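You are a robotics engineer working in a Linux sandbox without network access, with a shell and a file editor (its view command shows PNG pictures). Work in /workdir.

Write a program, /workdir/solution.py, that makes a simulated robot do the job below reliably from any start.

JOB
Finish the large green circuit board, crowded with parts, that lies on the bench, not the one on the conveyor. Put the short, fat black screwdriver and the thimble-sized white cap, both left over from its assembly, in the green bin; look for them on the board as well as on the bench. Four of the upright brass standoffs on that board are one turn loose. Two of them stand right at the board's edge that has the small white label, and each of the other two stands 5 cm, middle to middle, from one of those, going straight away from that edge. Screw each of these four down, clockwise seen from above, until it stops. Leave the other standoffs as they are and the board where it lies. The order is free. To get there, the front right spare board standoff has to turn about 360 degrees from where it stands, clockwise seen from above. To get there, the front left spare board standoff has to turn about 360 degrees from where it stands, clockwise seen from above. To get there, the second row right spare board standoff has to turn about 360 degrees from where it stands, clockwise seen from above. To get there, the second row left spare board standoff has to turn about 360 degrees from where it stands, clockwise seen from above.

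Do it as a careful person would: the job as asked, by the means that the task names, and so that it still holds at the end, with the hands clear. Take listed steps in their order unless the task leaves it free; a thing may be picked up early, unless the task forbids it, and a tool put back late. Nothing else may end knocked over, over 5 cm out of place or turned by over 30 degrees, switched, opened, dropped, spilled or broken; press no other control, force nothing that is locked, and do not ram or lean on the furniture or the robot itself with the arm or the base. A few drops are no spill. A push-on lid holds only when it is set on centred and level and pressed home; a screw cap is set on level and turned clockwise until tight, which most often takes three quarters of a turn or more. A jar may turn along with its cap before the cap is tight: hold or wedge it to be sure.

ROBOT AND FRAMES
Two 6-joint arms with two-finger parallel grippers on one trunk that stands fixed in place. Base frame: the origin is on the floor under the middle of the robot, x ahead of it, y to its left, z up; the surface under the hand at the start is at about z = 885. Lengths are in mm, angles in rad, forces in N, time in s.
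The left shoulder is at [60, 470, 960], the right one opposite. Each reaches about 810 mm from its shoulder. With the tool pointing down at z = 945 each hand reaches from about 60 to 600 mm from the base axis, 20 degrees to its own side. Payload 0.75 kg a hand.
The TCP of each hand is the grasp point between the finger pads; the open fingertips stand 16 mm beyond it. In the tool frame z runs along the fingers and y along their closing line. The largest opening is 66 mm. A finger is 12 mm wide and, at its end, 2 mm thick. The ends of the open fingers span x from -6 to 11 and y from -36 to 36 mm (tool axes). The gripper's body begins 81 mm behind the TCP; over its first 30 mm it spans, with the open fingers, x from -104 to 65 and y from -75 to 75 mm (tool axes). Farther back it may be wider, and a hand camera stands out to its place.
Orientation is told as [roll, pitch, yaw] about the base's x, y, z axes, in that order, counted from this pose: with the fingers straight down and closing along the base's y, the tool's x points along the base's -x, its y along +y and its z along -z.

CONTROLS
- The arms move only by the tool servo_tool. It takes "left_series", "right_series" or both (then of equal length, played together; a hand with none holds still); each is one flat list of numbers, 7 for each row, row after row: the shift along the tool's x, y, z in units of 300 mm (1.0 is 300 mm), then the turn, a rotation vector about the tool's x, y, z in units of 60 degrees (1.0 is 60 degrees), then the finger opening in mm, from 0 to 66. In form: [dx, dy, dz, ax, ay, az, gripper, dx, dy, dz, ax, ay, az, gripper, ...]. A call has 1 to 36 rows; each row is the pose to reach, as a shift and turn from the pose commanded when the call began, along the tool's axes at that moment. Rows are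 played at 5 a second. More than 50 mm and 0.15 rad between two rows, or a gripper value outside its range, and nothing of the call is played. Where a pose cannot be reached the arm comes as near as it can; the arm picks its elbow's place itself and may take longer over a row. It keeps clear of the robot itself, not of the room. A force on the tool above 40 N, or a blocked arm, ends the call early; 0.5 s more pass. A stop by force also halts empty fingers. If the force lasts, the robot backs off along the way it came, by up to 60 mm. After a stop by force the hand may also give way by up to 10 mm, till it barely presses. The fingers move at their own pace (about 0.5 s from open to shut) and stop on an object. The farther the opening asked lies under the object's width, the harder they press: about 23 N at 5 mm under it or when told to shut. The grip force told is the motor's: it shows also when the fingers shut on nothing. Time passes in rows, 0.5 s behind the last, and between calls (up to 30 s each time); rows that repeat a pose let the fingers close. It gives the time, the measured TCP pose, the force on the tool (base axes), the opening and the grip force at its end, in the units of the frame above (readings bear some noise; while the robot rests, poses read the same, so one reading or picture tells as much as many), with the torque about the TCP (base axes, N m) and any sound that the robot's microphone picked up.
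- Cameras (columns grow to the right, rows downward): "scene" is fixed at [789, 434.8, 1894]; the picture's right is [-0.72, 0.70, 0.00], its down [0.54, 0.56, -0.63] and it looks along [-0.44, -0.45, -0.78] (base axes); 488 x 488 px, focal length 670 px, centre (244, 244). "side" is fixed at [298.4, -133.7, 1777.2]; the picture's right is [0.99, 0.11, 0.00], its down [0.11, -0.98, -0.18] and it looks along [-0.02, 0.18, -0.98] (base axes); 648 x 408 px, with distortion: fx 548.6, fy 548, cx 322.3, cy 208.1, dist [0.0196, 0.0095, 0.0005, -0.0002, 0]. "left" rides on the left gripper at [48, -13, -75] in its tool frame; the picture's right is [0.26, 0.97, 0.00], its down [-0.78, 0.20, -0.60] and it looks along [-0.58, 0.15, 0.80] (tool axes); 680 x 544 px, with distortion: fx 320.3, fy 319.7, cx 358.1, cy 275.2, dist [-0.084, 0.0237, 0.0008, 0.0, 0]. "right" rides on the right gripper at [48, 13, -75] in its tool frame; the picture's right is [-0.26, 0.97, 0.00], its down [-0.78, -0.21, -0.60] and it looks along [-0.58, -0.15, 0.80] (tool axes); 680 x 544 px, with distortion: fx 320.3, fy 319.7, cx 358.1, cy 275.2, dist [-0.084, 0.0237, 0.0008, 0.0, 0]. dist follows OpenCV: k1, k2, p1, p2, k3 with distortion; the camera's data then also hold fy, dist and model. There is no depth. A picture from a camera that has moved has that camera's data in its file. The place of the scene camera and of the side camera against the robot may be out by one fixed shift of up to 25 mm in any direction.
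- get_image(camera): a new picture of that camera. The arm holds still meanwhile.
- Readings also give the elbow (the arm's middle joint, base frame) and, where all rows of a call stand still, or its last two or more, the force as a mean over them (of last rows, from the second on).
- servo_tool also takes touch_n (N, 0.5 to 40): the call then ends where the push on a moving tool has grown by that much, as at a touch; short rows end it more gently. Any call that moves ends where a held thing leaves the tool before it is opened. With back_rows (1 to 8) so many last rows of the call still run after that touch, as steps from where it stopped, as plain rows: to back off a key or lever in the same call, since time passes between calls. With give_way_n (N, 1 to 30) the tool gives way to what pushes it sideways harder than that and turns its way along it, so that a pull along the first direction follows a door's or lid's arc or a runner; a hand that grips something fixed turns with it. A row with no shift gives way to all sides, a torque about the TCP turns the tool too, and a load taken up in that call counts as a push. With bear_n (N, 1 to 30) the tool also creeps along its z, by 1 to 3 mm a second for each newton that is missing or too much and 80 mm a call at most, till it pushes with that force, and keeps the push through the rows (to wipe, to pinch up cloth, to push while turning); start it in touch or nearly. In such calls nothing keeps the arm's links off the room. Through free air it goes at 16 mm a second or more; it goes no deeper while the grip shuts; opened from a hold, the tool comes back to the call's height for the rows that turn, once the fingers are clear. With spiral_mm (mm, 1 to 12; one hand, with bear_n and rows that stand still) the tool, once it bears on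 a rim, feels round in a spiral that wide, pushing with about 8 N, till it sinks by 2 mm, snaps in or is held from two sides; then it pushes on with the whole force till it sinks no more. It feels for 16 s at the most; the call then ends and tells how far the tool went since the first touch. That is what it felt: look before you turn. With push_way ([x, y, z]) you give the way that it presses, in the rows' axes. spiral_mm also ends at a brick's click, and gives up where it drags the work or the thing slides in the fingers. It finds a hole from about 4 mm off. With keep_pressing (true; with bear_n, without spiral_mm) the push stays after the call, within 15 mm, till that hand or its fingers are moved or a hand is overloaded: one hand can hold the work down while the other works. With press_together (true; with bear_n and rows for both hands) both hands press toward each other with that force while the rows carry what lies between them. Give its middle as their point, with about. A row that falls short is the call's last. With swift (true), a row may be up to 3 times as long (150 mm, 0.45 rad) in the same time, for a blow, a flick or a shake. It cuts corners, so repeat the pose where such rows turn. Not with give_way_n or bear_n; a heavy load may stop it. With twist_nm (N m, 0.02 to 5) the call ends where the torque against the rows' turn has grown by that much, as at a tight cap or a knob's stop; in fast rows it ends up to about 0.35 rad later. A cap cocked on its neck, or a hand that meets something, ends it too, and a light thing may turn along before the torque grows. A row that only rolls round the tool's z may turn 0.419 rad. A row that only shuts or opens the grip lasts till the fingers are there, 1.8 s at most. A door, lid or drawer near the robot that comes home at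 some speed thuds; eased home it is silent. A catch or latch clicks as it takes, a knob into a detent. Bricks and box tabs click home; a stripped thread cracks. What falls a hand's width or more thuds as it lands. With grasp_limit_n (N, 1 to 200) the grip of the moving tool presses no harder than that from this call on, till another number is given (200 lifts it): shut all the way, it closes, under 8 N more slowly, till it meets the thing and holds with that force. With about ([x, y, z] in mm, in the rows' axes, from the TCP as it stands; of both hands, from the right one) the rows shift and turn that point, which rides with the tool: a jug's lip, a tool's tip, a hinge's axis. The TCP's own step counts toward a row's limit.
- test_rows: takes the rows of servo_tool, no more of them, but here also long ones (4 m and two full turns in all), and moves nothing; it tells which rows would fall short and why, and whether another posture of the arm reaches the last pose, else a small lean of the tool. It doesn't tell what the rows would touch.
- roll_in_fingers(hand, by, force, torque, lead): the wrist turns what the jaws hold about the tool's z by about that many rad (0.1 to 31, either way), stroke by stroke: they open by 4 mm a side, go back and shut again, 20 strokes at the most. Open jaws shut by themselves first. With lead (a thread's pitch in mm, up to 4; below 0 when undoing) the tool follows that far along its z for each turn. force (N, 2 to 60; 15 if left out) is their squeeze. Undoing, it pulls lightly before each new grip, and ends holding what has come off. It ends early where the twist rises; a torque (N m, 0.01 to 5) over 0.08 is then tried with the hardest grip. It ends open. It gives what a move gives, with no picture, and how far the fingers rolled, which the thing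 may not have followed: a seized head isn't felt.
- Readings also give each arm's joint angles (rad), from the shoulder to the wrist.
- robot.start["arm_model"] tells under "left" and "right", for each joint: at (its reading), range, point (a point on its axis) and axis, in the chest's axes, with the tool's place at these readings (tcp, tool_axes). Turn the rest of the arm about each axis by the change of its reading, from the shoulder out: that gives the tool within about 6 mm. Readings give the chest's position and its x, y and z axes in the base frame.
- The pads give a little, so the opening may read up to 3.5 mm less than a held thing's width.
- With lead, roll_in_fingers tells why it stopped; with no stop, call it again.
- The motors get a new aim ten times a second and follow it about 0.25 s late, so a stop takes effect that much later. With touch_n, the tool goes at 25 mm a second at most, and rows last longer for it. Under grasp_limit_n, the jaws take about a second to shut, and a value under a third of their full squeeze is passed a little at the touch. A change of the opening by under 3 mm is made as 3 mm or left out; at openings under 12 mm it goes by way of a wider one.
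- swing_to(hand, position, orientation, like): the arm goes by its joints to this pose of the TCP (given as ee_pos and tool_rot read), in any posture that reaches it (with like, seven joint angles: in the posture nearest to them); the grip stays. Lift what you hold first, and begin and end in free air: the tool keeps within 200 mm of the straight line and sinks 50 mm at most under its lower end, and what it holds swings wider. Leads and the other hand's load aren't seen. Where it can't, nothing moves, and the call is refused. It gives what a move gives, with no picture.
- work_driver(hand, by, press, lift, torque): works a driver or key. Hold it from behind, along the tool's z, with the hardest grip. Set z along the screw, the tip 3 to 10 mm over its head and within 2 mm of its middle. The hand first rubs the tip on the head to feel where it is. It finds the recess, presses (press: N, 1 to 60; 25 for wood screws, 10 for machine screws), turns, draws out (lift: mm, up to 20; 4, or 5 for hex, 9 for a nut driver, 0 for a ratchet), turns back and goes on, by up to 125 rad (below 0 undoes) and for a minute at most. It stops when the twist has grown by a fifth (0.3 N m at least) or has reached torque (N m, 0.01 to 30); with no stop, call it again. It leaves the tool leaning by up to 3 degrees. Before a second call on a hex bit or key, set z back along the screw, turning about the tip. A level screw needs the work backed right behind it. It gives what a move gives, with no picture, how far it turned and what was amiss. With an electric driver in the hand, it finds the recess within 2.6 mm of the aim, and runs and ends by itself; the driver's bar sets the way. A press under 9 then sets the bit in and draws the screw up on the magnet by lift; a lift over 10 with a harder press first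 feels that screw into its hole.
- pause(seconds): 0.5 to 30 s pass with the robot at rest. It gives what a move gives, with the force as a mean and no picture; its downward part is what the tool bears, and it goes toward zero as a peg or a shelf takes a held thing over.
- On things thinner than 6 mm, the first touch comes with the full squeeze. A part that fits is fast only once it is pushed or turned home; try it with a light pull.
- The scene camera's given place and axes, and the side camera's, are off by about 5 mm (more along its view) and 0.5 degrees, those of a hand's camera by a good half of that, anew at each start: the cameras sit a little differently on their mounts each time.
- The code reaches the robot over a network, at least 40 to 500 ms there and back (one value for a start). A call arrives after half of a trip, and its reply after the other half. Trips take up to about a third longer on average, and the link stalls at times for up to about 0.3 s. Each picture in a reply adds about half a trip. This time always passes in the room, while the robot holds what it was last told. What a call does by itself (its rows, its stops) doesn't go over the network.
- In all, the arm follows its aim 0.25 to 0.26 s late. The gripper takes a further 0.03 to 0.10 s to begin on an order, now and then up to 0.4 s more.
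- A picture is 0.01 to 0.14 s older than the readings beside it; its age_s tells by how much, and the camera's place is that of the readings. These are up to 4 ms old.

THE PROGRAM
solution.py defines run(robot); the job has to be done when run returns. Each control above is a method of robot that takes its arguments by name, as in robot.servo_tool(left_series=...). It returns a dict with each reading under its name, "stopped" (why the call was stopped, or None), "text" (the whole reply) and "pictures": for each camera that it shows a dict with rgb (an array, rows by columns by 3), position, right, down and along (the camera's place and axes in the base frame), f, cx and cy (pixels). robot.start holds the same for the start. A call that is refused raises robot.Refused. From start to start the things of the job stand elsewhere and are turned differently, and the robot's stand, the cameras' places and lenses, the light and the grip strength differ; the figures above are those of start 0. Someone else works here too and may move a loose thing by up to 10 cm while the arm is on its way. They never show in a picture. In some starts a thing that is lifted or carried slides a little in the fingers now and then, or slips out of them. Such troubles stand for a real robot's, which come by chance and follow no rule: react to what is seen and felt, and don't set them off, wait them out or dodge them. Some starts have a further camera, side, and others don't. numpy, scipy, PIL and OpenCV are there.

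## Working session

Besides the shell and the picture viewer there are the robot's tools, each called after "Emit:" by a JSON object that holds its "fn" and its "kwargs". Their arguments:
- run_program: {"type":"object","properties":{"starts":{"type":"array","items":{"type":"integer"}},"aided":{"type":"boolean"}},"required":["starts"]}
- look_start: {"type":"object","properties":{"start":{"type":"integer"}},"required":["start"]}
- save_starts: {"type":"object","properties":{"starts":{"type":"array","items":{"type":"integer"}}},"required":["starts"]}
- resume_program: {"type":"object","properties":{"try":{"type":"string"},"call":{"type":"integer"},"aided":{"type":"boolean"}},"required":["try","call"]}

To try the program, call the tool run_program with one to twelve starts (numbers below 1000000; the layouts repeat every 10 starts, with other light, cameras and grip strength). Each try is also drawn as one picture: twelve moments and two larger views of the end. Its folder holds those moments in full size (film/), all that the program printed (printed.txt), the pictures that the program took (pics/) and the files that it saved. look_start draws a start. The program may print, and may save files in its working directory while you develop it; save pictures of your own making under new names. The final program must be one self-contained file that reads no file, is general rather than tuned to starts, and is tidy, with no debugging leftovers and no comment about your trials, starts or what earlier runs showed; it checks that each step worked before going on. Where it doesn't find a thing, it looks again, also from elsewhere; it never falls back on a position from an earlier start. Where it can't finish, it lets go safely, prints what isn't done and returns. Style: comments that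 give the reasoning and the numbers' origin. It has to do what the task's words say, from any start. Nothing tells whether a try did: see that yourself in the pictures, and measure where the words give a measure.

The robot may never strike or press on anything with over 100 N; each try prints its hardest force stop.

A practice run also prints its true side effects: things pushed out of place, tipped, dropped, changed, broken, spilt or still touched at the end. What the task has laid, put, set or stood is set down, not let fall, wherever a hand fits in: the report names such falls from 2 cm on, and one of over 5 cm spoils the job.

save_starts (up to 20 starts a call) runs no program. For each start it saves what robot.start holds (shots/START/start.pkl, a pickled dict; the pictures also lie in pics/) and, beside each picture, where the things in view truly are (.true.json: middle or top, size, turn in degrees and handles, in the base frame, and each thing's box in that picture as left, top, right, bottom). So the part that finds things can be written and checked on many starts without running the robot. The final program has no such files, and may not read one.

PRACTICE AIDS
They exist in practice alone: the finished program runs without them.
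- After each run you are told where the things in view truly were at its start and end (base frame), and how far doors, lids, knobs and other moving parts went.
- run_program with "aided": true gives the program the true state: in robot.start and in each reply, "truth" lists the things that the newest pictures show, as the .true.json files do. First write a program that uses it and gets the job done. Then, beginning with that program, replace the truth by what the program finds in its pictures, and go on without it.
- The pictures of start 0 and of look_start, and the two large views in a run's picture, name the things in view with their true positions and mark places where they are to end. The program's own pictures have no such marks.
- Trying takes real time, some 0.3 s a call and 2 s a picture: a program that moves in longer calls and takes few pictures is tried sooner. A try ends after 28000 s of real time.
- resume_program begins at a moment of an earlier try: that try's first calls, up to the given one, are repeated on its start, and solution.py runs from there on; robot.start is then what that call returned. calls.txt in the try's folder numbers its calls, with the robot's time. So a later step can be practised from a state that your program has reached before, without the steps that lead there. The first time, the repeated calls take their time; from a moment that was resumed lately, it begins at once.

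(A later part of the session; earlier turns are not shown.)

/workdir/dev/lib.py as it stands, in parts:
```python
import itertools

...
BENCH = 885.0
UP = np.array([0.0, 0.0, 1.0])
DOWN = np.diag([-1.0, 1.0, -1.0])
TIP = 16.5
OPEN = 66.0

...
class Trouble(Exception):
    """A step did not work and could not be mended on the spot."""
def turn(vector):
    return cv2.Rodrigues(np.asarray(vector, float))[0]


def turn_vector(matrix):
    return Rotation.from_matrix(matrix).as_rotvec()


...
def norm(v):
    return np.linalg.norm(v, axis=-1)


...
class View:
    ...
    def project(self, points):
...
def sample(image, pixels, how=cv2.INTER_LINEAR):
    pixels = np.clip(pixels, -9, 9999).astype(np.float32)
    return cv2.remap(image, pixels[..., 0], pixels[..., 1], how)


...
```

Emit:
{"fn": "run_program", "kwargs": {"starts": [0,13,7], "aided": true}}

```text
start 0: the program ran to its end; ended at 437 s after 282 calls; force stops 0; side effects: none; picture: runs/008_start0/film.png
truly, at the start (base frame, mm): stubby screwdriver middle [460.0, 70.0, 903.0], turned -90.0 degrees; green pass bin top [353.0, -125.0, 888.0], turned 13.0 degrees; front right spare board standoff middle [311.0, -8.0, 903.0], turned to 1080.0 degrees (shut 0.0, open 1440.0); front left spare board standoff middle [314.0, 147.0, 903.0], turned to 1080.0 degrees (shut 0.0, open 1440.0); second row right spare board standoff middle [364.0, -6.0, 903.0], turned to 1080.0 degrees (shut 0.0, open 1440.0); second row left spare board standoff middle [364.0, 152.0, 903.0], turned to 1080.0 degrees (shut 0.0, open 1440.0); white dust cap middle [493.0, -75.0, 894.0], turned 72.0 degrees; green pass bin middle [354.0, -125.0, 907.0], turned 13.0 degrees; second row middle spare board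 standoff middle [341.0, 64.0, 902.0], turned to 1440.0 degrees (shut 0.0, open 1440.0); third row left spare board standoff middle [414.0, 150.0, 902.0], turned to 1440.0 degrees (shut 0.0, open 1440.0); third row right spare board standoff middle [418.0, 64.0, 902.0], turned to 1440.0 degrees (shut 0.0, open 1440.0); left edge near spare board standoff middle [406.0, 208.0, 902.0], turned to 1440.0 degrees (shut 0.0, open 1440.0); spare circuit board middle [430.0, 100.0, 902.0], turned -90.0 degrees; left edge far spare board standoff middle [447.0, 208.0, 902.0], turned to 1440.0 degrees (shut 0.0, open 1440.0); rear right spare board standoff middle [532.0, -8.0, 902.0], turned to 1440.0 degrees (shut 0.0, open 1440.0); rear left spare board standoff middle [529.0, 143.0, 902.0], turned to 1440.0 degrees (shut 0.0, open 1440.0)
truly, at the end (base frame, mm): stubby screwdriver middle [460.0, 70.0, 903.0], turned -90.0 degrees; green pass bin top [353.0, -125.0, 888.0], turned 13.0 degrees; front right spare board standoff middle [311.0, -8.0, 903.0], turned to 1080.0 degrees (shut 0.0, open 1440.0); front left spare board standoff middle [314.0, 147.0, 903.0], turned to 1080.0 degrees (shut 0.0, open 1440.0); second row right spare board standoff middle [364.0, -6.0, 903.0], turned to 1080.0 degrees (shut 0.0, open 1440.0); second row left spare board standoff middle [364.0, 152.0, 903.0], turned to 1080.0 degrees (shut 0.0, open 1440.0); white dust cap middle [493.0, -75.0, 894.0], turned 72.0 degrees; left edge near spare board standoff middle [406.0, 208.0, 902.0], turned to 1440.0 degrees (shut 0.0, open 1440.0); left edge far spare board standoff middle [447.0, 208.0, 902.0], turned to 1440.0 degrees (shut 0.0, open 1440.0); green pass bin middle [354.0, -125.0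, 907.0], turned 13.0 degrees; third row left spare board standoff middle [414.0, 150.0, 902.0], turned to 1440.0 degrees (shut 0.0, open 1440.0); spare circuit board middle [430.0, 100.0, 902.0], turned -90.0 degrees; second row middle spare board standoff middle [341.0, 64.0, 902.0], turned to 1440.0 degrees (shut 0.0, open 1440.0); third row right spare board standoff middle [418.0, 64.0, 902.0], turned to 1440.0 degrees (shut 0.0, open 1440.0); amber standoff driver middle [623.0, 380.0, 913.0], turned 180.0 degrees; rear left spare board standoff middle [529.0, 143.0, 902.0], turned to 1440.0 degrees (shut 0.0, open 1440.0)
truly, parts that move: front right spare board standoff turns from 0 (shut) to 1440 (open) degrees: 1080 at the start, 1080 to 1080 on the way, 1080 at the end; front left spare board standoff turns from 0 (shut) to 1440 (open) degrees: 1080 at the start, 1080 to 1080 on the way, 1080 at the end; second row right spare board standoff turns from 0 (shut) to 1440 (open) degrees: 1080 at the start, 1080 to 1080 on the way, 1080 at the end; second row left spare board standoff turns from 0 (shut) to 1440 (open) degrees: 1080 at the start, 1080 to 1080 on the way, 1080 at the end; second row middle spare board standoff turns from 0 (shut) to 1440 (open) degrees: 1440 at the start, 1440 to 1440 on the way, 1440 at the end; third row left spare board standoff turns from 0 (shut) to 1440 (open) degrees: 1440 at the start, 1440 to 1440 on the way, 1440 at the end; third row right spare board standoff turns from 0 (shut) to 1440 (open) degrees: 1440 at the start, 1440 to 1440 on the way, 1440 at the end; left edge near spare board standoff turns from 0 (shut) to 1440 (open) degrees: 1440 at the start, 1440 to 1440 on the way, 1440 at the end

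start 13: the program ran to its end; ended at 430 s after 282 calls; force stops 0; side effects: none; picture: runs/008_start13/film.png
truly, at the start (base frame, mm): stubby screwdriver middle [410.0, 20.0, 903.0], turned -90.0 degrees; green pass bin top [282.0, -257.0, 888.0], turned 111.0 degrees; front right spare board standoff middle [261.0, -58.0, 903.0], turned to 1080.0 degrees (shut 0.0, open 1440.0); front left spare board standoff middle [264.0, 97.0, 903.0], turned to 1080.0 degrees (shut 0.0, open 1440.0); second row right spare board standoff middle [314.0, -56.0, 903.0], turned to 1080.0 degrees (shut 0.0, open 1440.0); second row left spare board standoff middle [314.0, 102.0, 903.0], turned to 1080.0 degrees (shut 0.0, open 1440.0); white dust cap middle [472.0, -130.0, 894.0], turned 65.0 degrees; second row middle spare board standoff middle [291.0, 14.0, 902.0], turned to 1440.0 degrees (shut 0.0, open 1440.0); green pass bin middle [281.0, -256.0, 907.0], turned 111.0 degrees; third row left spare board standoff middle [364.0, 100.0, 902.0], turned to 1440.0 degrees (shut 0.0, open 1440.0); third row right spare board standoff middle [368.0, 14.0, 902.0], turned to 1440.0 degrees (shut 0.0, open 1440.0); spare circuit board middle [380.0, 50.0, 902.0], turned -90.0 degrees; left edge near spare board standoff middle [356.0, 158.0, 902.0], turned to 1440.0 degrees (shut 0.0, open 1440.0); left edge far spare board standoff middle [397.0, 158.0, 902.0], turned to 1440.0 degrees (shut 0.0, open 1440.0); rear left spare board standoff middle [479.0, 93.0, 902.0], turned to 1440.0 degrees (shut 0.0, open 1440.0); rear right spare board standoff middle [482.0, -58.0, 902.0], turned to 1440.0 degrees (shut 0.0, open 1440.0)
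truly, at the end (base frame, mm): stubby screwdriver middle [410.0, 20.0, 903.0], turned -90.0 degrees; green pass bin top [282.0, -257.0, 888.0], turned 111.0 degrees; front right spare board standoff middle [261.0, -58.0, 903.0], turned to 1080.0 degrees (shut 0.0, open 1440.0); front left spare board standoff middle [264.0, 97.0, 903.0], turned to 1080.0 degrees (shut 0.0, open 1440.0); second row right spare board standoff middle [314.0, -56.0, 903.0], turned to 1080.0 degrees (shut 0.0, open 1440.0); second row left spare board standoff middle [314.0, 102.0, 903.0], turned to 1080.0 degrees (shut 0.0, open 1440.0); white dust cap middle [472.0, -130.0, 894.0], turned 65.0 degrees; green pass bin middle [281.0, -256.0, 907.0], turned 111.0 degrees; left edge near spare board standoff middle [356.0, 158.0, 902.0], turned to 1440.0 degrees (shut 0.0, open 1440.0); left edge far spare board standoff middle [397.0, 158.0, 902.0], turned to 1440.0 degrees (shut 0.0, open 1440.0); amber standoff driver middle [573.0, 330.0, 913.0], turned -180.0 degrees; third row left spare board standoff middle [364.0, 100.0, 902.0], turned to 1440.0 degrees (shut 0.0, open 1440.0); driver spindle middle [555.0, 445.0, 916.0], slid to -0.0 (shut 0.0, open 8.0); hexagon socket middle [555.0, 469.0, 916.0], turned to 0.0 degrees (shut 0.0, open 360.0); spare circuit board middle [380.0, 50.0, 902.0], turned -90.0 degrees; steel screw middle [536.0, 555.0, 891.0], turned -41.0 degrees
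truly, parts that move: front right spare board standoff turns from 0 (shut) to 1440 (open) degrees: 1080 at the start, 1080 to 1080 on the way, 1080 at the end; front left spare board standoff turns from 0 (shut) to 1440 (open) degrees: 1080 at the start, 1080 to 1080 on the way, 1080 at the end; second row right spare board standoff turns from 0 (shut) to 1440 (open) degrees: 1080 at the start, 1080 to 1080 on the way, 1080 at the end; second row left spare board standoff turns from 0 (shut) to 1440 (open) degrees: 1080 at the start, 1080 to 1080 on the way, 1080 at the end; second row middle spare board standoff turns from 0 (shut) to 1440 (open) degrees: 1440 at the start, 1440 to 1440 on the way, 1440 at the end; third row left spare board standoff turns from 0 (shut) to 1440 (open) degrees: 1440 at the start, 1440 to 1440 on the way, 1440 at the end; third row right spare board standoff turns from 0 (shut) to 1440 (open) degrees: 1440 at the start, 1440 to 1440 on the way, 1440 at the end; left edge near spare board standoff turns from 0 (shut) to 1440 (open) degrees: 1440 at the start, 1440 to 1440 on the way, 1440 at the end

start 7: the program ran to its end; ended at 435 s after 282 calls; force stops 0; side effects: none; picture: runs/008_start7/film.png
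truly, at the start (base frame, mm): stubby screwdriver middle [460.0, 70.0, 903.0], turned -90.0 degrees; green pass bin top [423.0, -225.0, 888.0], turned 119.0 degrees; front right spare board standoff middle [311.0, -8.0, 903.0], turned to 1080.0 degrees (shut 0.0, open 1440.0); front left spare board standoff middle [314.0, 147.0, 903.0], turned to 1080.0 degrees (shut 0.0, open 1440.0); second row right spare board standoff middle [364.0, -6.0, 903.0], turned to 1080.0 degrees (shut 0.0, open 1440.0); second row left spare board standoff middle [364.0, 152.0, 903.0], turned to 1080.0 degrees (shut 0.0, open 1440.0); white dust cap middle [510.0, -53.0, 894.0], turned -88.0 degrees; second row middle spare board standoff middle [341.0, 64.0, 902.0], turned to 1440.0 degrees (shut 0.0, open 1440.0); third row left spare board standoff middle [414.0, 150.0, 902.0], turned to 1440.0 degrees (shut 0.0, open 1440.0); third row right spare board standoff middle [418.0, 64.0, 902.0], turned to 1440.0 degrees (shut 0.0, open 1440.0); spare circuit board middle [430.0, 100.0, 902.0], turned -90.0 degrees; left edge near spare board standoff middle [406.0, 208.0, 902.0], turned to 1440.0 degrees (shut 0.0, open 1440.0); green pass bin middle [422.0, -224.0, 907.0], turned 119.0 degrees; left edge far spare board standoff middle [447.0, 208.0, 902.0], turned to 1440.0 degrees (shut 0.0, open 1440.0); rear left spare board standoff middle [529.0, 143.0, 902.0], turned to 1440.0 degrees (shut 0.0, open 1440.0); rear right spare board standoff middle [532.0, -8.0, 902.0], turned to 1440.0 degrees (shut 0.0, open 1440.0)
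truly, at the end (base frame, mm): stubby screwdriver middle [460.0, 70.0, 903.0], turned -90.0 degrees; green pass bin top [423.0, -225.0, 888.0], turned 119.0 degrees; front right spare board standoff middle [311.0, -8.0, 903.0], turned to 1080.0 degrees (shut 0.0, open 1440.0); front left spare board standoff middle [314.0, 147.0, 903.0], turned to 1080.0 degrees (shut 0.0, open 1440.0); second row right spare board standoff middle [364.0, -6.0, 903.0], turned to 1080.0 degrees (shut 0.0, open 1440.0); second row left spare board standoff middle [364.0, 152.0, 903.0], turned to 1080.0 degrees (shut 0.0, open 1440.0); white dust cap middle [510.0, -53.0, 894.0], turned -88.0 degrees; left edge near spare board standoff middle [406.0, 208.0, 902.0], turned to 1440.0 degrees (shut 0.0, open 1440.0); green pass bin middle [422.0, -224.0, 907.0], turned 119.0 degrees; left edge far spare board standoff middle [447.0, 208.0, 902.0], turned to 1440.0 degrees (shut 0.0, open 1440.0); third row left spare board standoff middle [414.0, 150.0, 902.0], turned to 1440.0 degrees (shut 0.0, open 1440.0); spare circuit board middle [430.0, 100.0, 902.0], turned -90.0 degrees; second row middle spare board standoff middle [341.0, 64.0, 902.0], turned to 1440.0 degrees (shut 0.0, open 1440.0); amber standoff driver middle [623.0, 380.0, 913.0], turned 180.0 degrees; third row right spare board standoff middle [418.0, 64.0, 902.0], turned to 1440.0 degrees (shut 0.0, open 1440.0); rear left spare board standoff middle [529.0, 143.0, 902.0], turned to 1440.0 degrees (shut 0.0, open 1440.0)
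truly, parts that move: front right spare board standoff turns from 0 (shut) to 1440 (open) degrees: 1080 at the start, 1080 to 1080 on the way, 1080 at the end; front left spare board standoff turns from 0 (shut) to 1440 (open) degrees: 1080 at the start, 1080 to 1080 on the way, 1080 at the end; second row right spare board standoff turns from 0 (shut) to 1440 (open) degrees: 1080 at the start, 1080 to 1080 on the way, 1080 at the end; second row left spare board standoff turns from 0 (shut) to 1440 (open) degrees: 1080 at the start, 1080 to 1080 on the way, 1080 at the end; second row middle spare board standoff turns from 0 (shut) to 1440 (open) degrees: 1440 at the start, 1440 to 1440 on the way, 1440 at the end; third row left spare board standoff turns from 0 (shut) to 1440 (open) degrees: 1440 at the start, 1440 to 1440 on the way, 1440 at the end; third row right spare board standoff turns from 0 (shut) to 1440 (open) degrees: 1440 at the start, 1440 to 1440 on the way, 1440 at the end; left edge near spare board standoff turns from 0 (shut) to 1440 (open) degrees: 1440 at the start, 1440 to 1440 on the way, 1440 at the end
```

```bash
cd /workdir && cat > dev/t16.py <<'E'
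import sys,pickle,glob; import numpy as np
np.set_printoptions(precision=1,suppress=True,linewidth=200)
for d in sorted(glob.glob('runs/008_*')):
  log=pickle.load(open(d+'/lag.pkl','rb'))
  for side in ('left','right'):
    print(d,side)
    for r in (330,410,480,530,590,660):
        E=[e for e in log if e[0]==side and e[1]==r]
        if not E: continue
        dq=np.array([e[3]-e[2] for e in E])*1e3; lag=np.array([e[4]-e[3] for e in E])*1e3; o=''
        for j in range(6):
            u=lag[dq[:,j]>5,j]; dn=lag[dq[:,j]<-5,j]
            o+=' | %5.1f±%3.1f'%((np.median(u)+np.median(dn))/2,(np.median(u)-np.median(dn))/2)+(' (%3.1f %3.1f)'%(u.std(),dn.std()) if j in(1,2) else '')
        print(r,o,'Fmax %.0f'%max(np.linalg.norm(e[6]) for e in E),'q2 %.2f'%E[0][3][2])
E
python dev/t16.py 2>/dev/null
```

```text
runs/008_start0 left
330  |   1.4±4.0 | -14.5±13.6 (1.8 2.1) |  -6.9±7.6 (1.8 2.3) |  -0.8±3.9 |  -0.4±4.8 |   2.4±3.3 Fmax 15 q2 1.92
410  |  -0.2±3.2 | -19.4±16.0 (1.9 1.8) |  -7.4±7.8 (3.0 2.3) |   1.0±3.3 |   0.0±4.6 |  -0.1±4.1 Fmax 19 q2 1.57
480  |   0.5±3.0 | -21.8±18.8 (1.4 2.4) | -10.6±8.0 (2.8 1.9) |   1.0±3.8 |   2.2±3.1 |  -0.0±4.0 Fmax 25 q2 1.24
530  |   1.1±2.7 | -23.6±17.8 (3.0 3.7) | -13.1±4.4 (6.3 5.5) |  -0.1±2.6 |   2.7±3.6 |  -0.4±2.5 Fmax 30 q2 0.76
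590  |   1.2±3.0 | -24.6±18.7 (1.2 2.8) | -12.5±4.6 (6.2 3.6) |  -0.2±3.0 |  -1.2±3.1 |   1.3±2.7 Fmax 29 q2 0.82
660  |   1.5±3.6 | -25.5±21.2 (3.0 2.4) | -13.0±8.9 (7.3 6.3) |  -0.3±3.9 |  -0.4±5.2 |   1.8±3.8 Fmax 33 q2 0.75
runs/008_start0 right
330  |   1.0±3.7 | -15.0±15.1 (3.0 1.9) |  -6.0±6.8 (3.1 2.2) |  -0.8±1.6 |  -0.2±2.4 |   0.2±1.4 Fmax 17 q2 1.91
410  |  -0.0±3.1 | -19.5±16.9 (1.0 2.2) |  -6.9±6.7 (1.9 1.7) |  -1.1±1.7 |  -0.3±2.3 |  -0.9±3.3 Fmax 20 q2 1.63
480  |  -0.2±3.4 | -23.7±19.9 (1.8 1.1) |  -6.4±7.7 (2.0 3.2) |  -1.3±2.2 |  -0.8±3.2 |  -0.2±3.1 Fmax 25 q2 1.25
530  |   0.1±3.3 | -26.1±23.4 (3.2 4.1) | -11.8±7.4 (7.4 6.1) |   0.2±3.8 |   1.8±4.8 |   0.2±2.0 Fmax 33 q2 0.82
590  |  -0.0±3.3 | -27.0±21.1 (1.7 2.6) |  -7.6±7.5 (6.5 3.2) |   1.0±4.2 |  -1.5±4.1 |  -0.3±2.9 Fmax 33 q2 1.08
660  |   0.2±3.3 | -29.0±21.9 (2.6 1.7) |  -7.0±8.6 (3.9 7.2) |  -0.2±3.3 |  -3.3±4.7 |   0.8±3.7 Fmax 34 q2 0.93
runs/008_start13 left
330  |  -0.2±3.0 | -15.2±14.4 (1.9 1.2) |  -6.3±7.0 (1.8 2.4) |   0.2±3.6 |  -0.0±3.5 |  -0.4±4.6 Fmax 15 q2 1.92
410  |  -0.2±2.2 | -19.7±16.5 (1.7 1.9) |  -7.2±5.5 (1.8 2.3) |   0.6±3.4 |  -0.6±3.2 |  -1.0±4.1 Fmax 18 q2 1.57
480  |  -0.2±2.2 | -20.2±20.8 (1.6 2.0) | -10.7±7.6 (2.2 3.8) |   0.7±1.6 |   1.6±2.7 |   0.1±3.9 Fmax 25 q2 1.25
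530  |  -0.3±2.6 | -25.5±21.1 (4.1 1.7) | -10.5±5.9 (3.7 6.5) |   0.7±3.0 |   1.0±2.7 |  -0.1±3.5 Fmax 32 q2 0.77
590  |  -0.1±2.5 | -24.5±22.2 (2.5 3.3) | -11.4±7.6 (5.6 4.7) |  -0.0±4.0 |   1.3±4.7 |   1.6±3.7 Fmax 29 q2 0.83
660  |  -0.0±2.5 | -28.3±22.4 (2.2 2.1) | -10.7±5.8 (5.7 5.9) |   1.4±2.0 |  -2.1±3.6 |   1.4±5.0 Fmax 34 q2 0.75
runs/008_start13 right
330  |   0.7±2.5 | -14.9±14.2 (1.6 1.9) |  -5.8±6.5 (2.0 2.1) |  -0.7±1.9 |  -0.2±3.1 |  -1.0±1.3 Fmax 15 q2 1.90
410  |   0.1±2.4 | -19.3±17.3 (1.5 2.1) |  -6.4±8.1 (2.6 1.4) |   0.2±2.5 |  -2.0±5.0 |  -0.4±1.0 Fmax 19 q2 1.63
480  |  -0.1±2.7 | -24.3±19.5 (1.7 3.4) |  -4.5±7.9 (4.8 4.2) |  -0.3±2.6 |  -2.4±5.5 |  -0.1±2.6 Fmax 24 q2 1.25
530  |   0.1±2.4 | -26.2±21.1 (4.9 2.2) |  -4.4±7.4 (7.1 7.3) |   0.5±2.2 |  -1.6±2.8 |  -1.0±2.2 Fmax 32 q2 0.81
590  |   0.4±2.4 | -26.6±20.4 (2.4 2.7) |  -6.1±6.3 (4.0 4.9) |   0.8±2.9 |  -3.0±4.2 |   0.3±3.2 Fmax 31 q2 1.07
660  |   0.2±2.4 | -29.5±22.1 (3.5 3.1) |  -5.7±11.2 (6.0 6.3) |   1.2±2.2 |  -4.3±6.3 |  -0.6±2.2 Fmax 32 q2 0.94
runs/008_start7 left
330  |  -0.2±3.6 | -16.3±16.9 (2.0 1.4) |  -6.8±7.9 (2.8 1.9) |  -0.2±2.6 |   0.2±4.5 |   1.7±3.3 Fmax 18 q2 1.92
410  |  -0.4±2.3 | -21.3±19.0 (1.6 2.1) |  -7.6±8.2 (1.9 3.8) |  -0.0±1.9 |   0.9±2.8 |   0.8±3.8 Fmax 20 q2 1.57
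480  |   0.3±2.5 | -26.0±20.8 (1.8 2.6) |  -5.3±8.6 (3.5 3.9) |  -1.2±2.9 |  -1.1±5.4 |  -0.2±2.2 Fmax 28 q2 1.24
530  |  -1.0±3.5 | -28.9±23.5 (4.5 3.9) |  -5.7±6.3 (7.7 8.7) |   0.3±3.2 |   2.2±4.6 |   0.4±2.7 Fmax 34 q2 0.77
590  |  -0.0±2.8 | -25.6±23.5 (3.3 2.8) | -13.6±10.0 (4.0 6.6) |  -0.0±2.2 |   1.8±5.6 |   1.1±3.2 Fmax 32 q2 0.83
660  |  -0.6±2.3 | -28.9±22.8 (4.0 3.7) | -13.5±6.9 (6.8 6.8) |   0.8±2.0 |   1.6±5.2 |   0.4±1.5 Fmax 36 q2 0.76
runs/008_start7 right
330  |  -0.5±3.1 | -15.2±14.6 (3.1 1.8) |  -5.5±7.1 (2.2 4.0) |  -0.2±3.4 |  -0.1±4.1 |  -1.2±3.8 Fmax 15 q2 1.90
410  |   0.7±1.9 | -19.5±16.9 (2.0 2.5) |  -9.0±8.3 (2.9 2.0) |   0.3±2.4 |   1.6±4.6 |  -0.1±3.1 Fmax 19 q2 1.63
480  |   1.4±2.0 | -24.9±19.5 (2.0 2.6) |  -3.7±8.9 (3.7 3.4) |  -0.2±1.9 |  -2.1±5.4 |   1.7±1.9 Fmax 22 q2 1.25
530  |   1.4±2.2 | -27.2±21.1 (5.1 3.7) |  -6.0±7.4 (6.1 7.5) |   0.2±1.2 |   0.1±6.0 |   0.9±2.8 Fmax 29 q2 0.80
590  |   2.3±2.2 | -24.0±21.7 (4.1 4.0) |  -8.4±6.2 (6.1 8.4) |  -1.7±3.1 |  -4.3±5.8 |   2.0±3.3 Fmax 31 q2 1.09
660  |   1.8±2.2 | -27.3±21.4 (3.1 2.7) |  -8.1±5.7 (6.3 6.1) |   0.1±3.0 |  -2.8±2.8 |   1.4±4.3 Fmax 30 q2 0.93
```

```bash
cd /workdir
cat > src/c_arm.py <<'E'


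JOINTS = [0, 1, 3, 4, 5, 6]
WRIST = 200.0
CALIBRATION_SPREAD = np.r_[0.1, 0.015, 0.02, 0.06, 0.04, 0.06, 50, 50, 5, 4, 4, 5, 0.005, 0.005, 0.005]


def attitude(yaw, pitch=0.0, bank=0.0):
    return turn(UP * yaw) @ turn([bank, 0, 0]) @ turn([0, -pitch, 0]) @ DOWN


def finger_outline(width):
    points, ahead = [], []
    for side in (-1, 1):
        near = np.array([8.3, side * (width / 2 + 0.15), TIP])
        far = near - [10.0, 0, 0]
        for start, way, steps, sense in (
                (near, np.array([-1.0, 0, 0]), np.linspace(1.5, 8.5, 8), 1),
                (far, np.array([-0.15, 0, -1]), np.linspace(2, 7, 4), 1),
                (near + [0, side * 1.5, 0], np.array([0.2, side * 0.43, -1]), np.linspace(2, 18, 10), -1)):
            points += [start + t * way for t in steps]
            ahead += [start + (t + 0.01 * sense * side) * way for t in steps]
    return np.array(points), np.array(ahead)


class Arm:
    def __init__(self, robot, side):
        self.robot, self.side, self.state = robot, side, robot.start
        model = robot.start["arm_model"][side]
        chest, origin = np.array(robot.start["chest axes"]).T, np.array(robot.start["chest position"])
        self.q0 = np.array(model["at"])[JOINTS]
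        self.limits = np.array(model["range"])[JOINTS]
        self.pivots = np.array(model["point"])[JOINTS] @ chest.T + origin
        self.axes = np.array(model["axis"])[JOINTS] @ chest.T
        self.axes /= norm(self.axes)[:, None]
        self.p0 = chest @ model["tcp"] + origin
        self.R0 = Rotation.from_matrix(chest @ np.array(model["tool_axes"]).T).as_matrix()
        self.start_view = View(robot.start["pictures"][side])
        self.mount_R = self.R0.T @ self.start_view.R
        self.mount_c = self.R0.T @ (self.start_view.c - self.p0)
        self.outward = np.sign(self.pivots[1, 1])
        self.q, self.aim, self.grip = self.q0.copy(), self.q0.copy(), OPEN
        self.errors = np.zeros(15)
        self.prior, self.spread = np.zeros(15), CALIBRATION_SPREAD.copy()
        self.sightings, self.hidden, self.parked = [], None, False

    # ---- kinematics

    def chain(self, q):
        R, t, axes, pivots = np.eye(3), np.zeros(3), [], []
        for axis, pivot, angle in zip(self.axes, self.pivots, q - self.q0):
            axes.append(R @ axis)
            pivots.append(R @ pivot + t)
            step = turn(axis * angle)
            R, t = R @ step, t + R @ (pivot - step @ pivot)
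        p = R @ self.p0 + t
        return p, R @ self.R0, np.vstack([np.cross(axes, p - pivots).T, np.transpose(axes)])

    def unchain(self, p, R, q):
        weight = np.r_[[1 / 300] * 3, [1.0] * 3]
        for _ in range(40):
            p1, R1, jacobian = self.chain(q)
            error = np.r_[p - p1, turn_vector(R @ R1.T)] * weight
            if norm(error) < 1e-5:
                return q
            jacobian = jacobian * weight[:, None]
            step = np.linalg.solve(jacobian.T @ jacobian + 1e-4 * np.eye(6), jacobian.T @ error)
            q = q + step * min(1.0, 0.5 / max(np.abs(step).max(), 1e-9))
        return None

    def pose(self, q=None):
        p, R, _ = self.chain((self.q if q is None else q) + self.errors[:6])
        return p + self.errors[6:9], R

    def shoulder(self):
        return self.pivots[1] + self.errors[6:9]

    def stretch(self, p, R):
        return norm(p - WRIST * R[..., 2] - self.shoulder())

    def joints_for(self, p, R, seed=None):
        if seed is None:
            out = p[:2] - self.shoulder()[:2]
            seed = np.array([-self.outward * np.arctan2(out[1], out[0]), 0.3, 1.2, 0, 1.6, 0])
            seed[5] = turn_vector(self.pose(seed)[1].T @ R)[2] * np.sign(self.axes[5] @ self.R0[:, 2])
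        q = self.unchain(p - self.errors[6:9], R, seed + self.errors[:6])
        if q is None:
            return None
        q = q - self.errors[:6]
        inside = np.all((q > self.limits[:, 0] + 0.05) & (q < self.limits[:, 1] - 0.05))
        return q if inside else None

    def softness(self, q):
        p, R = self.pose(q)
        radius = norm((p - WRIST * R[:, 2] - self.shoulder())[:2])
        sag = np.array([0, -0.049 * radius, -7.0, 0, 0, 0])
        friction = np.array([2.7, 4 + 0.033 * radius, 7.5, 2.6, 3.8, 2.8])
        return sag / 1000, friction / 1000

    # ---- motion

    def reading(self, name):
        return np.array(self.state[f"{self.side}_{name}"])

    def call(self, control, **arguments):
        self.state = getattr(self.robot, control)(**arguments)
        R = Rotation.from_euler("xyz", self.reading("tool_rot")).as_matrix() @ DOWN
        q = self.reading("joint angles")[JOINTS]
        exact = self.unchain(self.reading("ee_pos"), R, q)
        self.q = q if exact is None else exact
        return self.state["stopped"]

    def command(self, aims, **options):
        p0, R0, _ = self.chain(self.aim)
        rows = []
        for aim in aims:
            p, R, _ = self.chain(aim)
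            rows += [*(R0.T @ (p - p0) / 300), *(turn_vector(R0.T @ R) / (np.pi / 3)), self.grip]
        stopped = self.call("servo_tool", **{f"{self.side}_series": [float(x) for x in rows]}, **options)
        self.aim = self.q.copy() if stopped else aims[-1]
        return stopped

    def follow(self, path):
        sag, friction = self.softness(self.q)
        lead, held, aims = np.clip((self.aim - self.q - sag) / friction, -1.6, 1.6), self.q, []
        for q in path:
            moving, way = np.abs(q - held) > 0.001, np.sign(q - held)
            lead = np.where(moving & (way * lead < 0.6), way, lead)
            held = np.where(moving, q, held)
            sag, friction = self.softness(q)
            aims.append(q + sag + lead * friction)
        return self.command(aims + aims[-1:])

    def move(self, p, R=None, step=25.0):
        start, start_R = self.pose()
        p, R = np.asarray(p, float), start_R if R is None else R
        goal = self.joints_for(p, R)
        if goal is None:
            raise Trouble(f"the {self.side} hand cannot reach {np.round(p)}")
        swing = max(norm(turn_vector(start_R.T @ R)), abs(goal[5] - self.q[5]))
        count = int(np.ceil(max(norm(p - start) / step, swing / 0.08, 1)))
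        path = []
        for s in np.arange(1, count + 1) / count:
            q = self.q + s * (goal - self.q)
            straight = self.joints_for(start + s * (p - start), self.pose(q)[1], q)
            path.append(q if straight is None else straight)
        self.parked = False
        for first in range(0, count, 34):
            stopped = self.follow(path[first:first + 34])
            if stopped:
                self.relax()
                raise Trouble(f"the {self.side} arm was {stopped}")

    def relax(self):
        self.command([self.q + self.softness(self.q)[0]])

    def ease_down(self, p, R, tolerance=1.2):
        for height in (12.0, 4.0):
            if self.pose()[0][2] > p[2] + height + 2:
                self.move(p + height * UP, R, step=8.0)
        for _ in range(4):
            self.move(p, R, step=4.0)
            if norm(self.pose()[0] - p) < tolerance:
                break
        self.relax()
        return self.pose()[0] - p

    def fingers(self, width, force=200.0):
        self.grip = float(width)
        self.command([self.aim] * 2, grasp_limit_n=force)
        return self.opening()

    def opening(self):
        return float(self.reading("grip_width"))

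    def roll(self, angle):
        count = int(np.ceil(abs(angle) / 0.14))
        way = np.eye(6)[5] * np.sign(self.axes[5] @ self.R0[:, 2])
        stopped = self.command([self.aim + way * angle * (i + 1) / count for i in range(count)])
        if stopped:
            self.relax()
        return stopped

    def rest_place(self):
        return self.pivots[1] + [200, -130 * self.outward, 130]

    def wake(self):
        p = self.rest_place()
        self.call("swing_to", hand=self.side, position=p.tolist(), orientation=[0.0, 0.0, 0.0])
        self.aim, self.parked = self.unchain(p, DOWN, self.q), True

    def rise(self, z):
        p, R = self.pose()
        if p[2] < z - 3:
            inward = (self.shoulder() - p) * [1, 1, 0]
            goal = np.append(p[:2], z)
            while self.stretch(goal, R) > max(REACH, self.stretch(p, R)) + 10:
                goal += 3 * inward / norm(inward)
            self.move(goal, R, step=12.0)

    def travel(self, p, R):
        self.rise(min(p[2], BENCH + 85))
        self.move(p, R)

    def park(self):
        if not self.parked:
            self.travel(self.rest_place(), DOWN)
            self.parked = True

    # ---- the hand's camera

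    def place_camera(self, view):
        p, R = self.pose(view.q)
        view.c = p + R @ (self.mount_c + self.errors[9:12])
        view.R = R @ turn(self.errors[12:]) @ self.mount_R

    def look(self):
        view = View(self.robot.get_image(camera=self.side)["pictures"][self.side])
        R = view.R @ self.mount_R.T
        q = self.unchain(view.c - R @ self.mount_c, R, self.q)
        view.q = self.q = self.q if q is None else q
        view.arm = self
        self.place_camera(view)
        return view

    def vantage(self, point, distance, roll=0.0, lean=0.0):
        out = point[:2] - self.shoulder()[:2]
        bearing = np.arctan2(out[1], out[0])
        for lean in np.arange(lean, 1.05, 0.05):
            R = attitude(bearing, lean) @ turn([0, 0, -roll])
            p = point - distance * R[:, 2]
            if self.stretch(p, R) < REACH - 25 and self.joints_for(p, R) is not None:
                return p, R
        raise Trouble(f"the {self.side} hand cannot look at {np.round(point)}")

    def calibrate(self):
        def misfit(errors):
            self.errors = errors
            parts = [(errors - self.prior) / self.spread]
            for view, points, pixels in self.sightings:
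                self.place_camera(view)
                parts.append((view.project(points) - pixels).ravel() / 0.7)
            return np.concatenate(parts)

        misfit(least_squares(misfit, self.errors, x_scale=self.spread, loss="cauchy", f_scale=2.5).x)
        return [norm(view.project(points) - pixels) for view, points, pixels in self.sightings]

    def find_fingers(self, views):
        grey = cv2.GaussianBlur(np.max([view.image.mean(2) for view in views], 0), (0, 0), 0.7)
        view = copy.copy(views[0])
        view.R, view.c = self.mount_R, self.mount_c
        points, ahead = finger_outline(self.opening())
        along = view.project(ahead) - view.project(points)
        outward = along[:, ::-1] * [-1, 1] / norm(along)[:, None]
        shift = np.zeros(3)
        for reach, step, gap in ((13.0, 1.0, 3.0), (1.5, 0.15, 1.2)):
            t = np.arange(-reach, reach + step / 2, step)
            shifts = shift + np.array(list(itertools.product(t, t, t)))
            pixels = view.project(points - shifts[:, None])
            outer, inner = (np.minimum(sample(grey, pixels + s * gap * outward), 1.0) for s in (1, -1))
            contrast = (outer - inner).mean(1)
            shift = shifts[contrast.argmax()]
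        if contrast.max() > 0.25:
            self.prior[9:12], self.spread[9:12] = shift, [0.3, 0.3, 0.5]
            self.errors[9:12] = shift
        dark = cv2.morphologyEx((grey < 0.45).astype(np.uint8), cv2.MORPH_OPEN, np.ones((5, 5)))
        self.hidden = cv2.dilate(dark, np.ones((7, 7))) > 0
E
sed -i 's/^import itertools/import copy\nimport itertools/; s/^OPEN = 66.0/OPEN = 66.0\nREACH = 0.0/' src/a_geom.py
cat src/*.py > dev/lib.py; python - <<'E'
import sys; sys.path.insert(0,'dev')
from lib import *; import pickle
class Rb: start=pickle.load(open('shots/0/start.pkl','rb'))
L,Rr=Arm(Rb,'left'),Arm(Rb,'right')
for e in (.5,.55,.6,.7,.8,.85,.9,.95,1,1.1):
    q=L.q0.copy(); q[2]=e; print(e,L.stretch(*L.pose(q)))
print(np.linalg.norm(L.pivots[4]-L.p0), L.axes[5]@L.R0[:,2], Rr.axes[5]@Rr.R0[:,2])
E
```

```text
0.5 598.9226426053399
0.55 596.4495629067948
0.6 593.6037587883635
0.7 586.8013254908299
0.8 578.5323505673382
0.85 573.8542290124358
0.9 568.8175089503225
0.95 563.4253392853442
1 557.6810911899565
1.1 545.150943025972
199.71114140222127 -0.9999996783379446 0.9999997157744739
```

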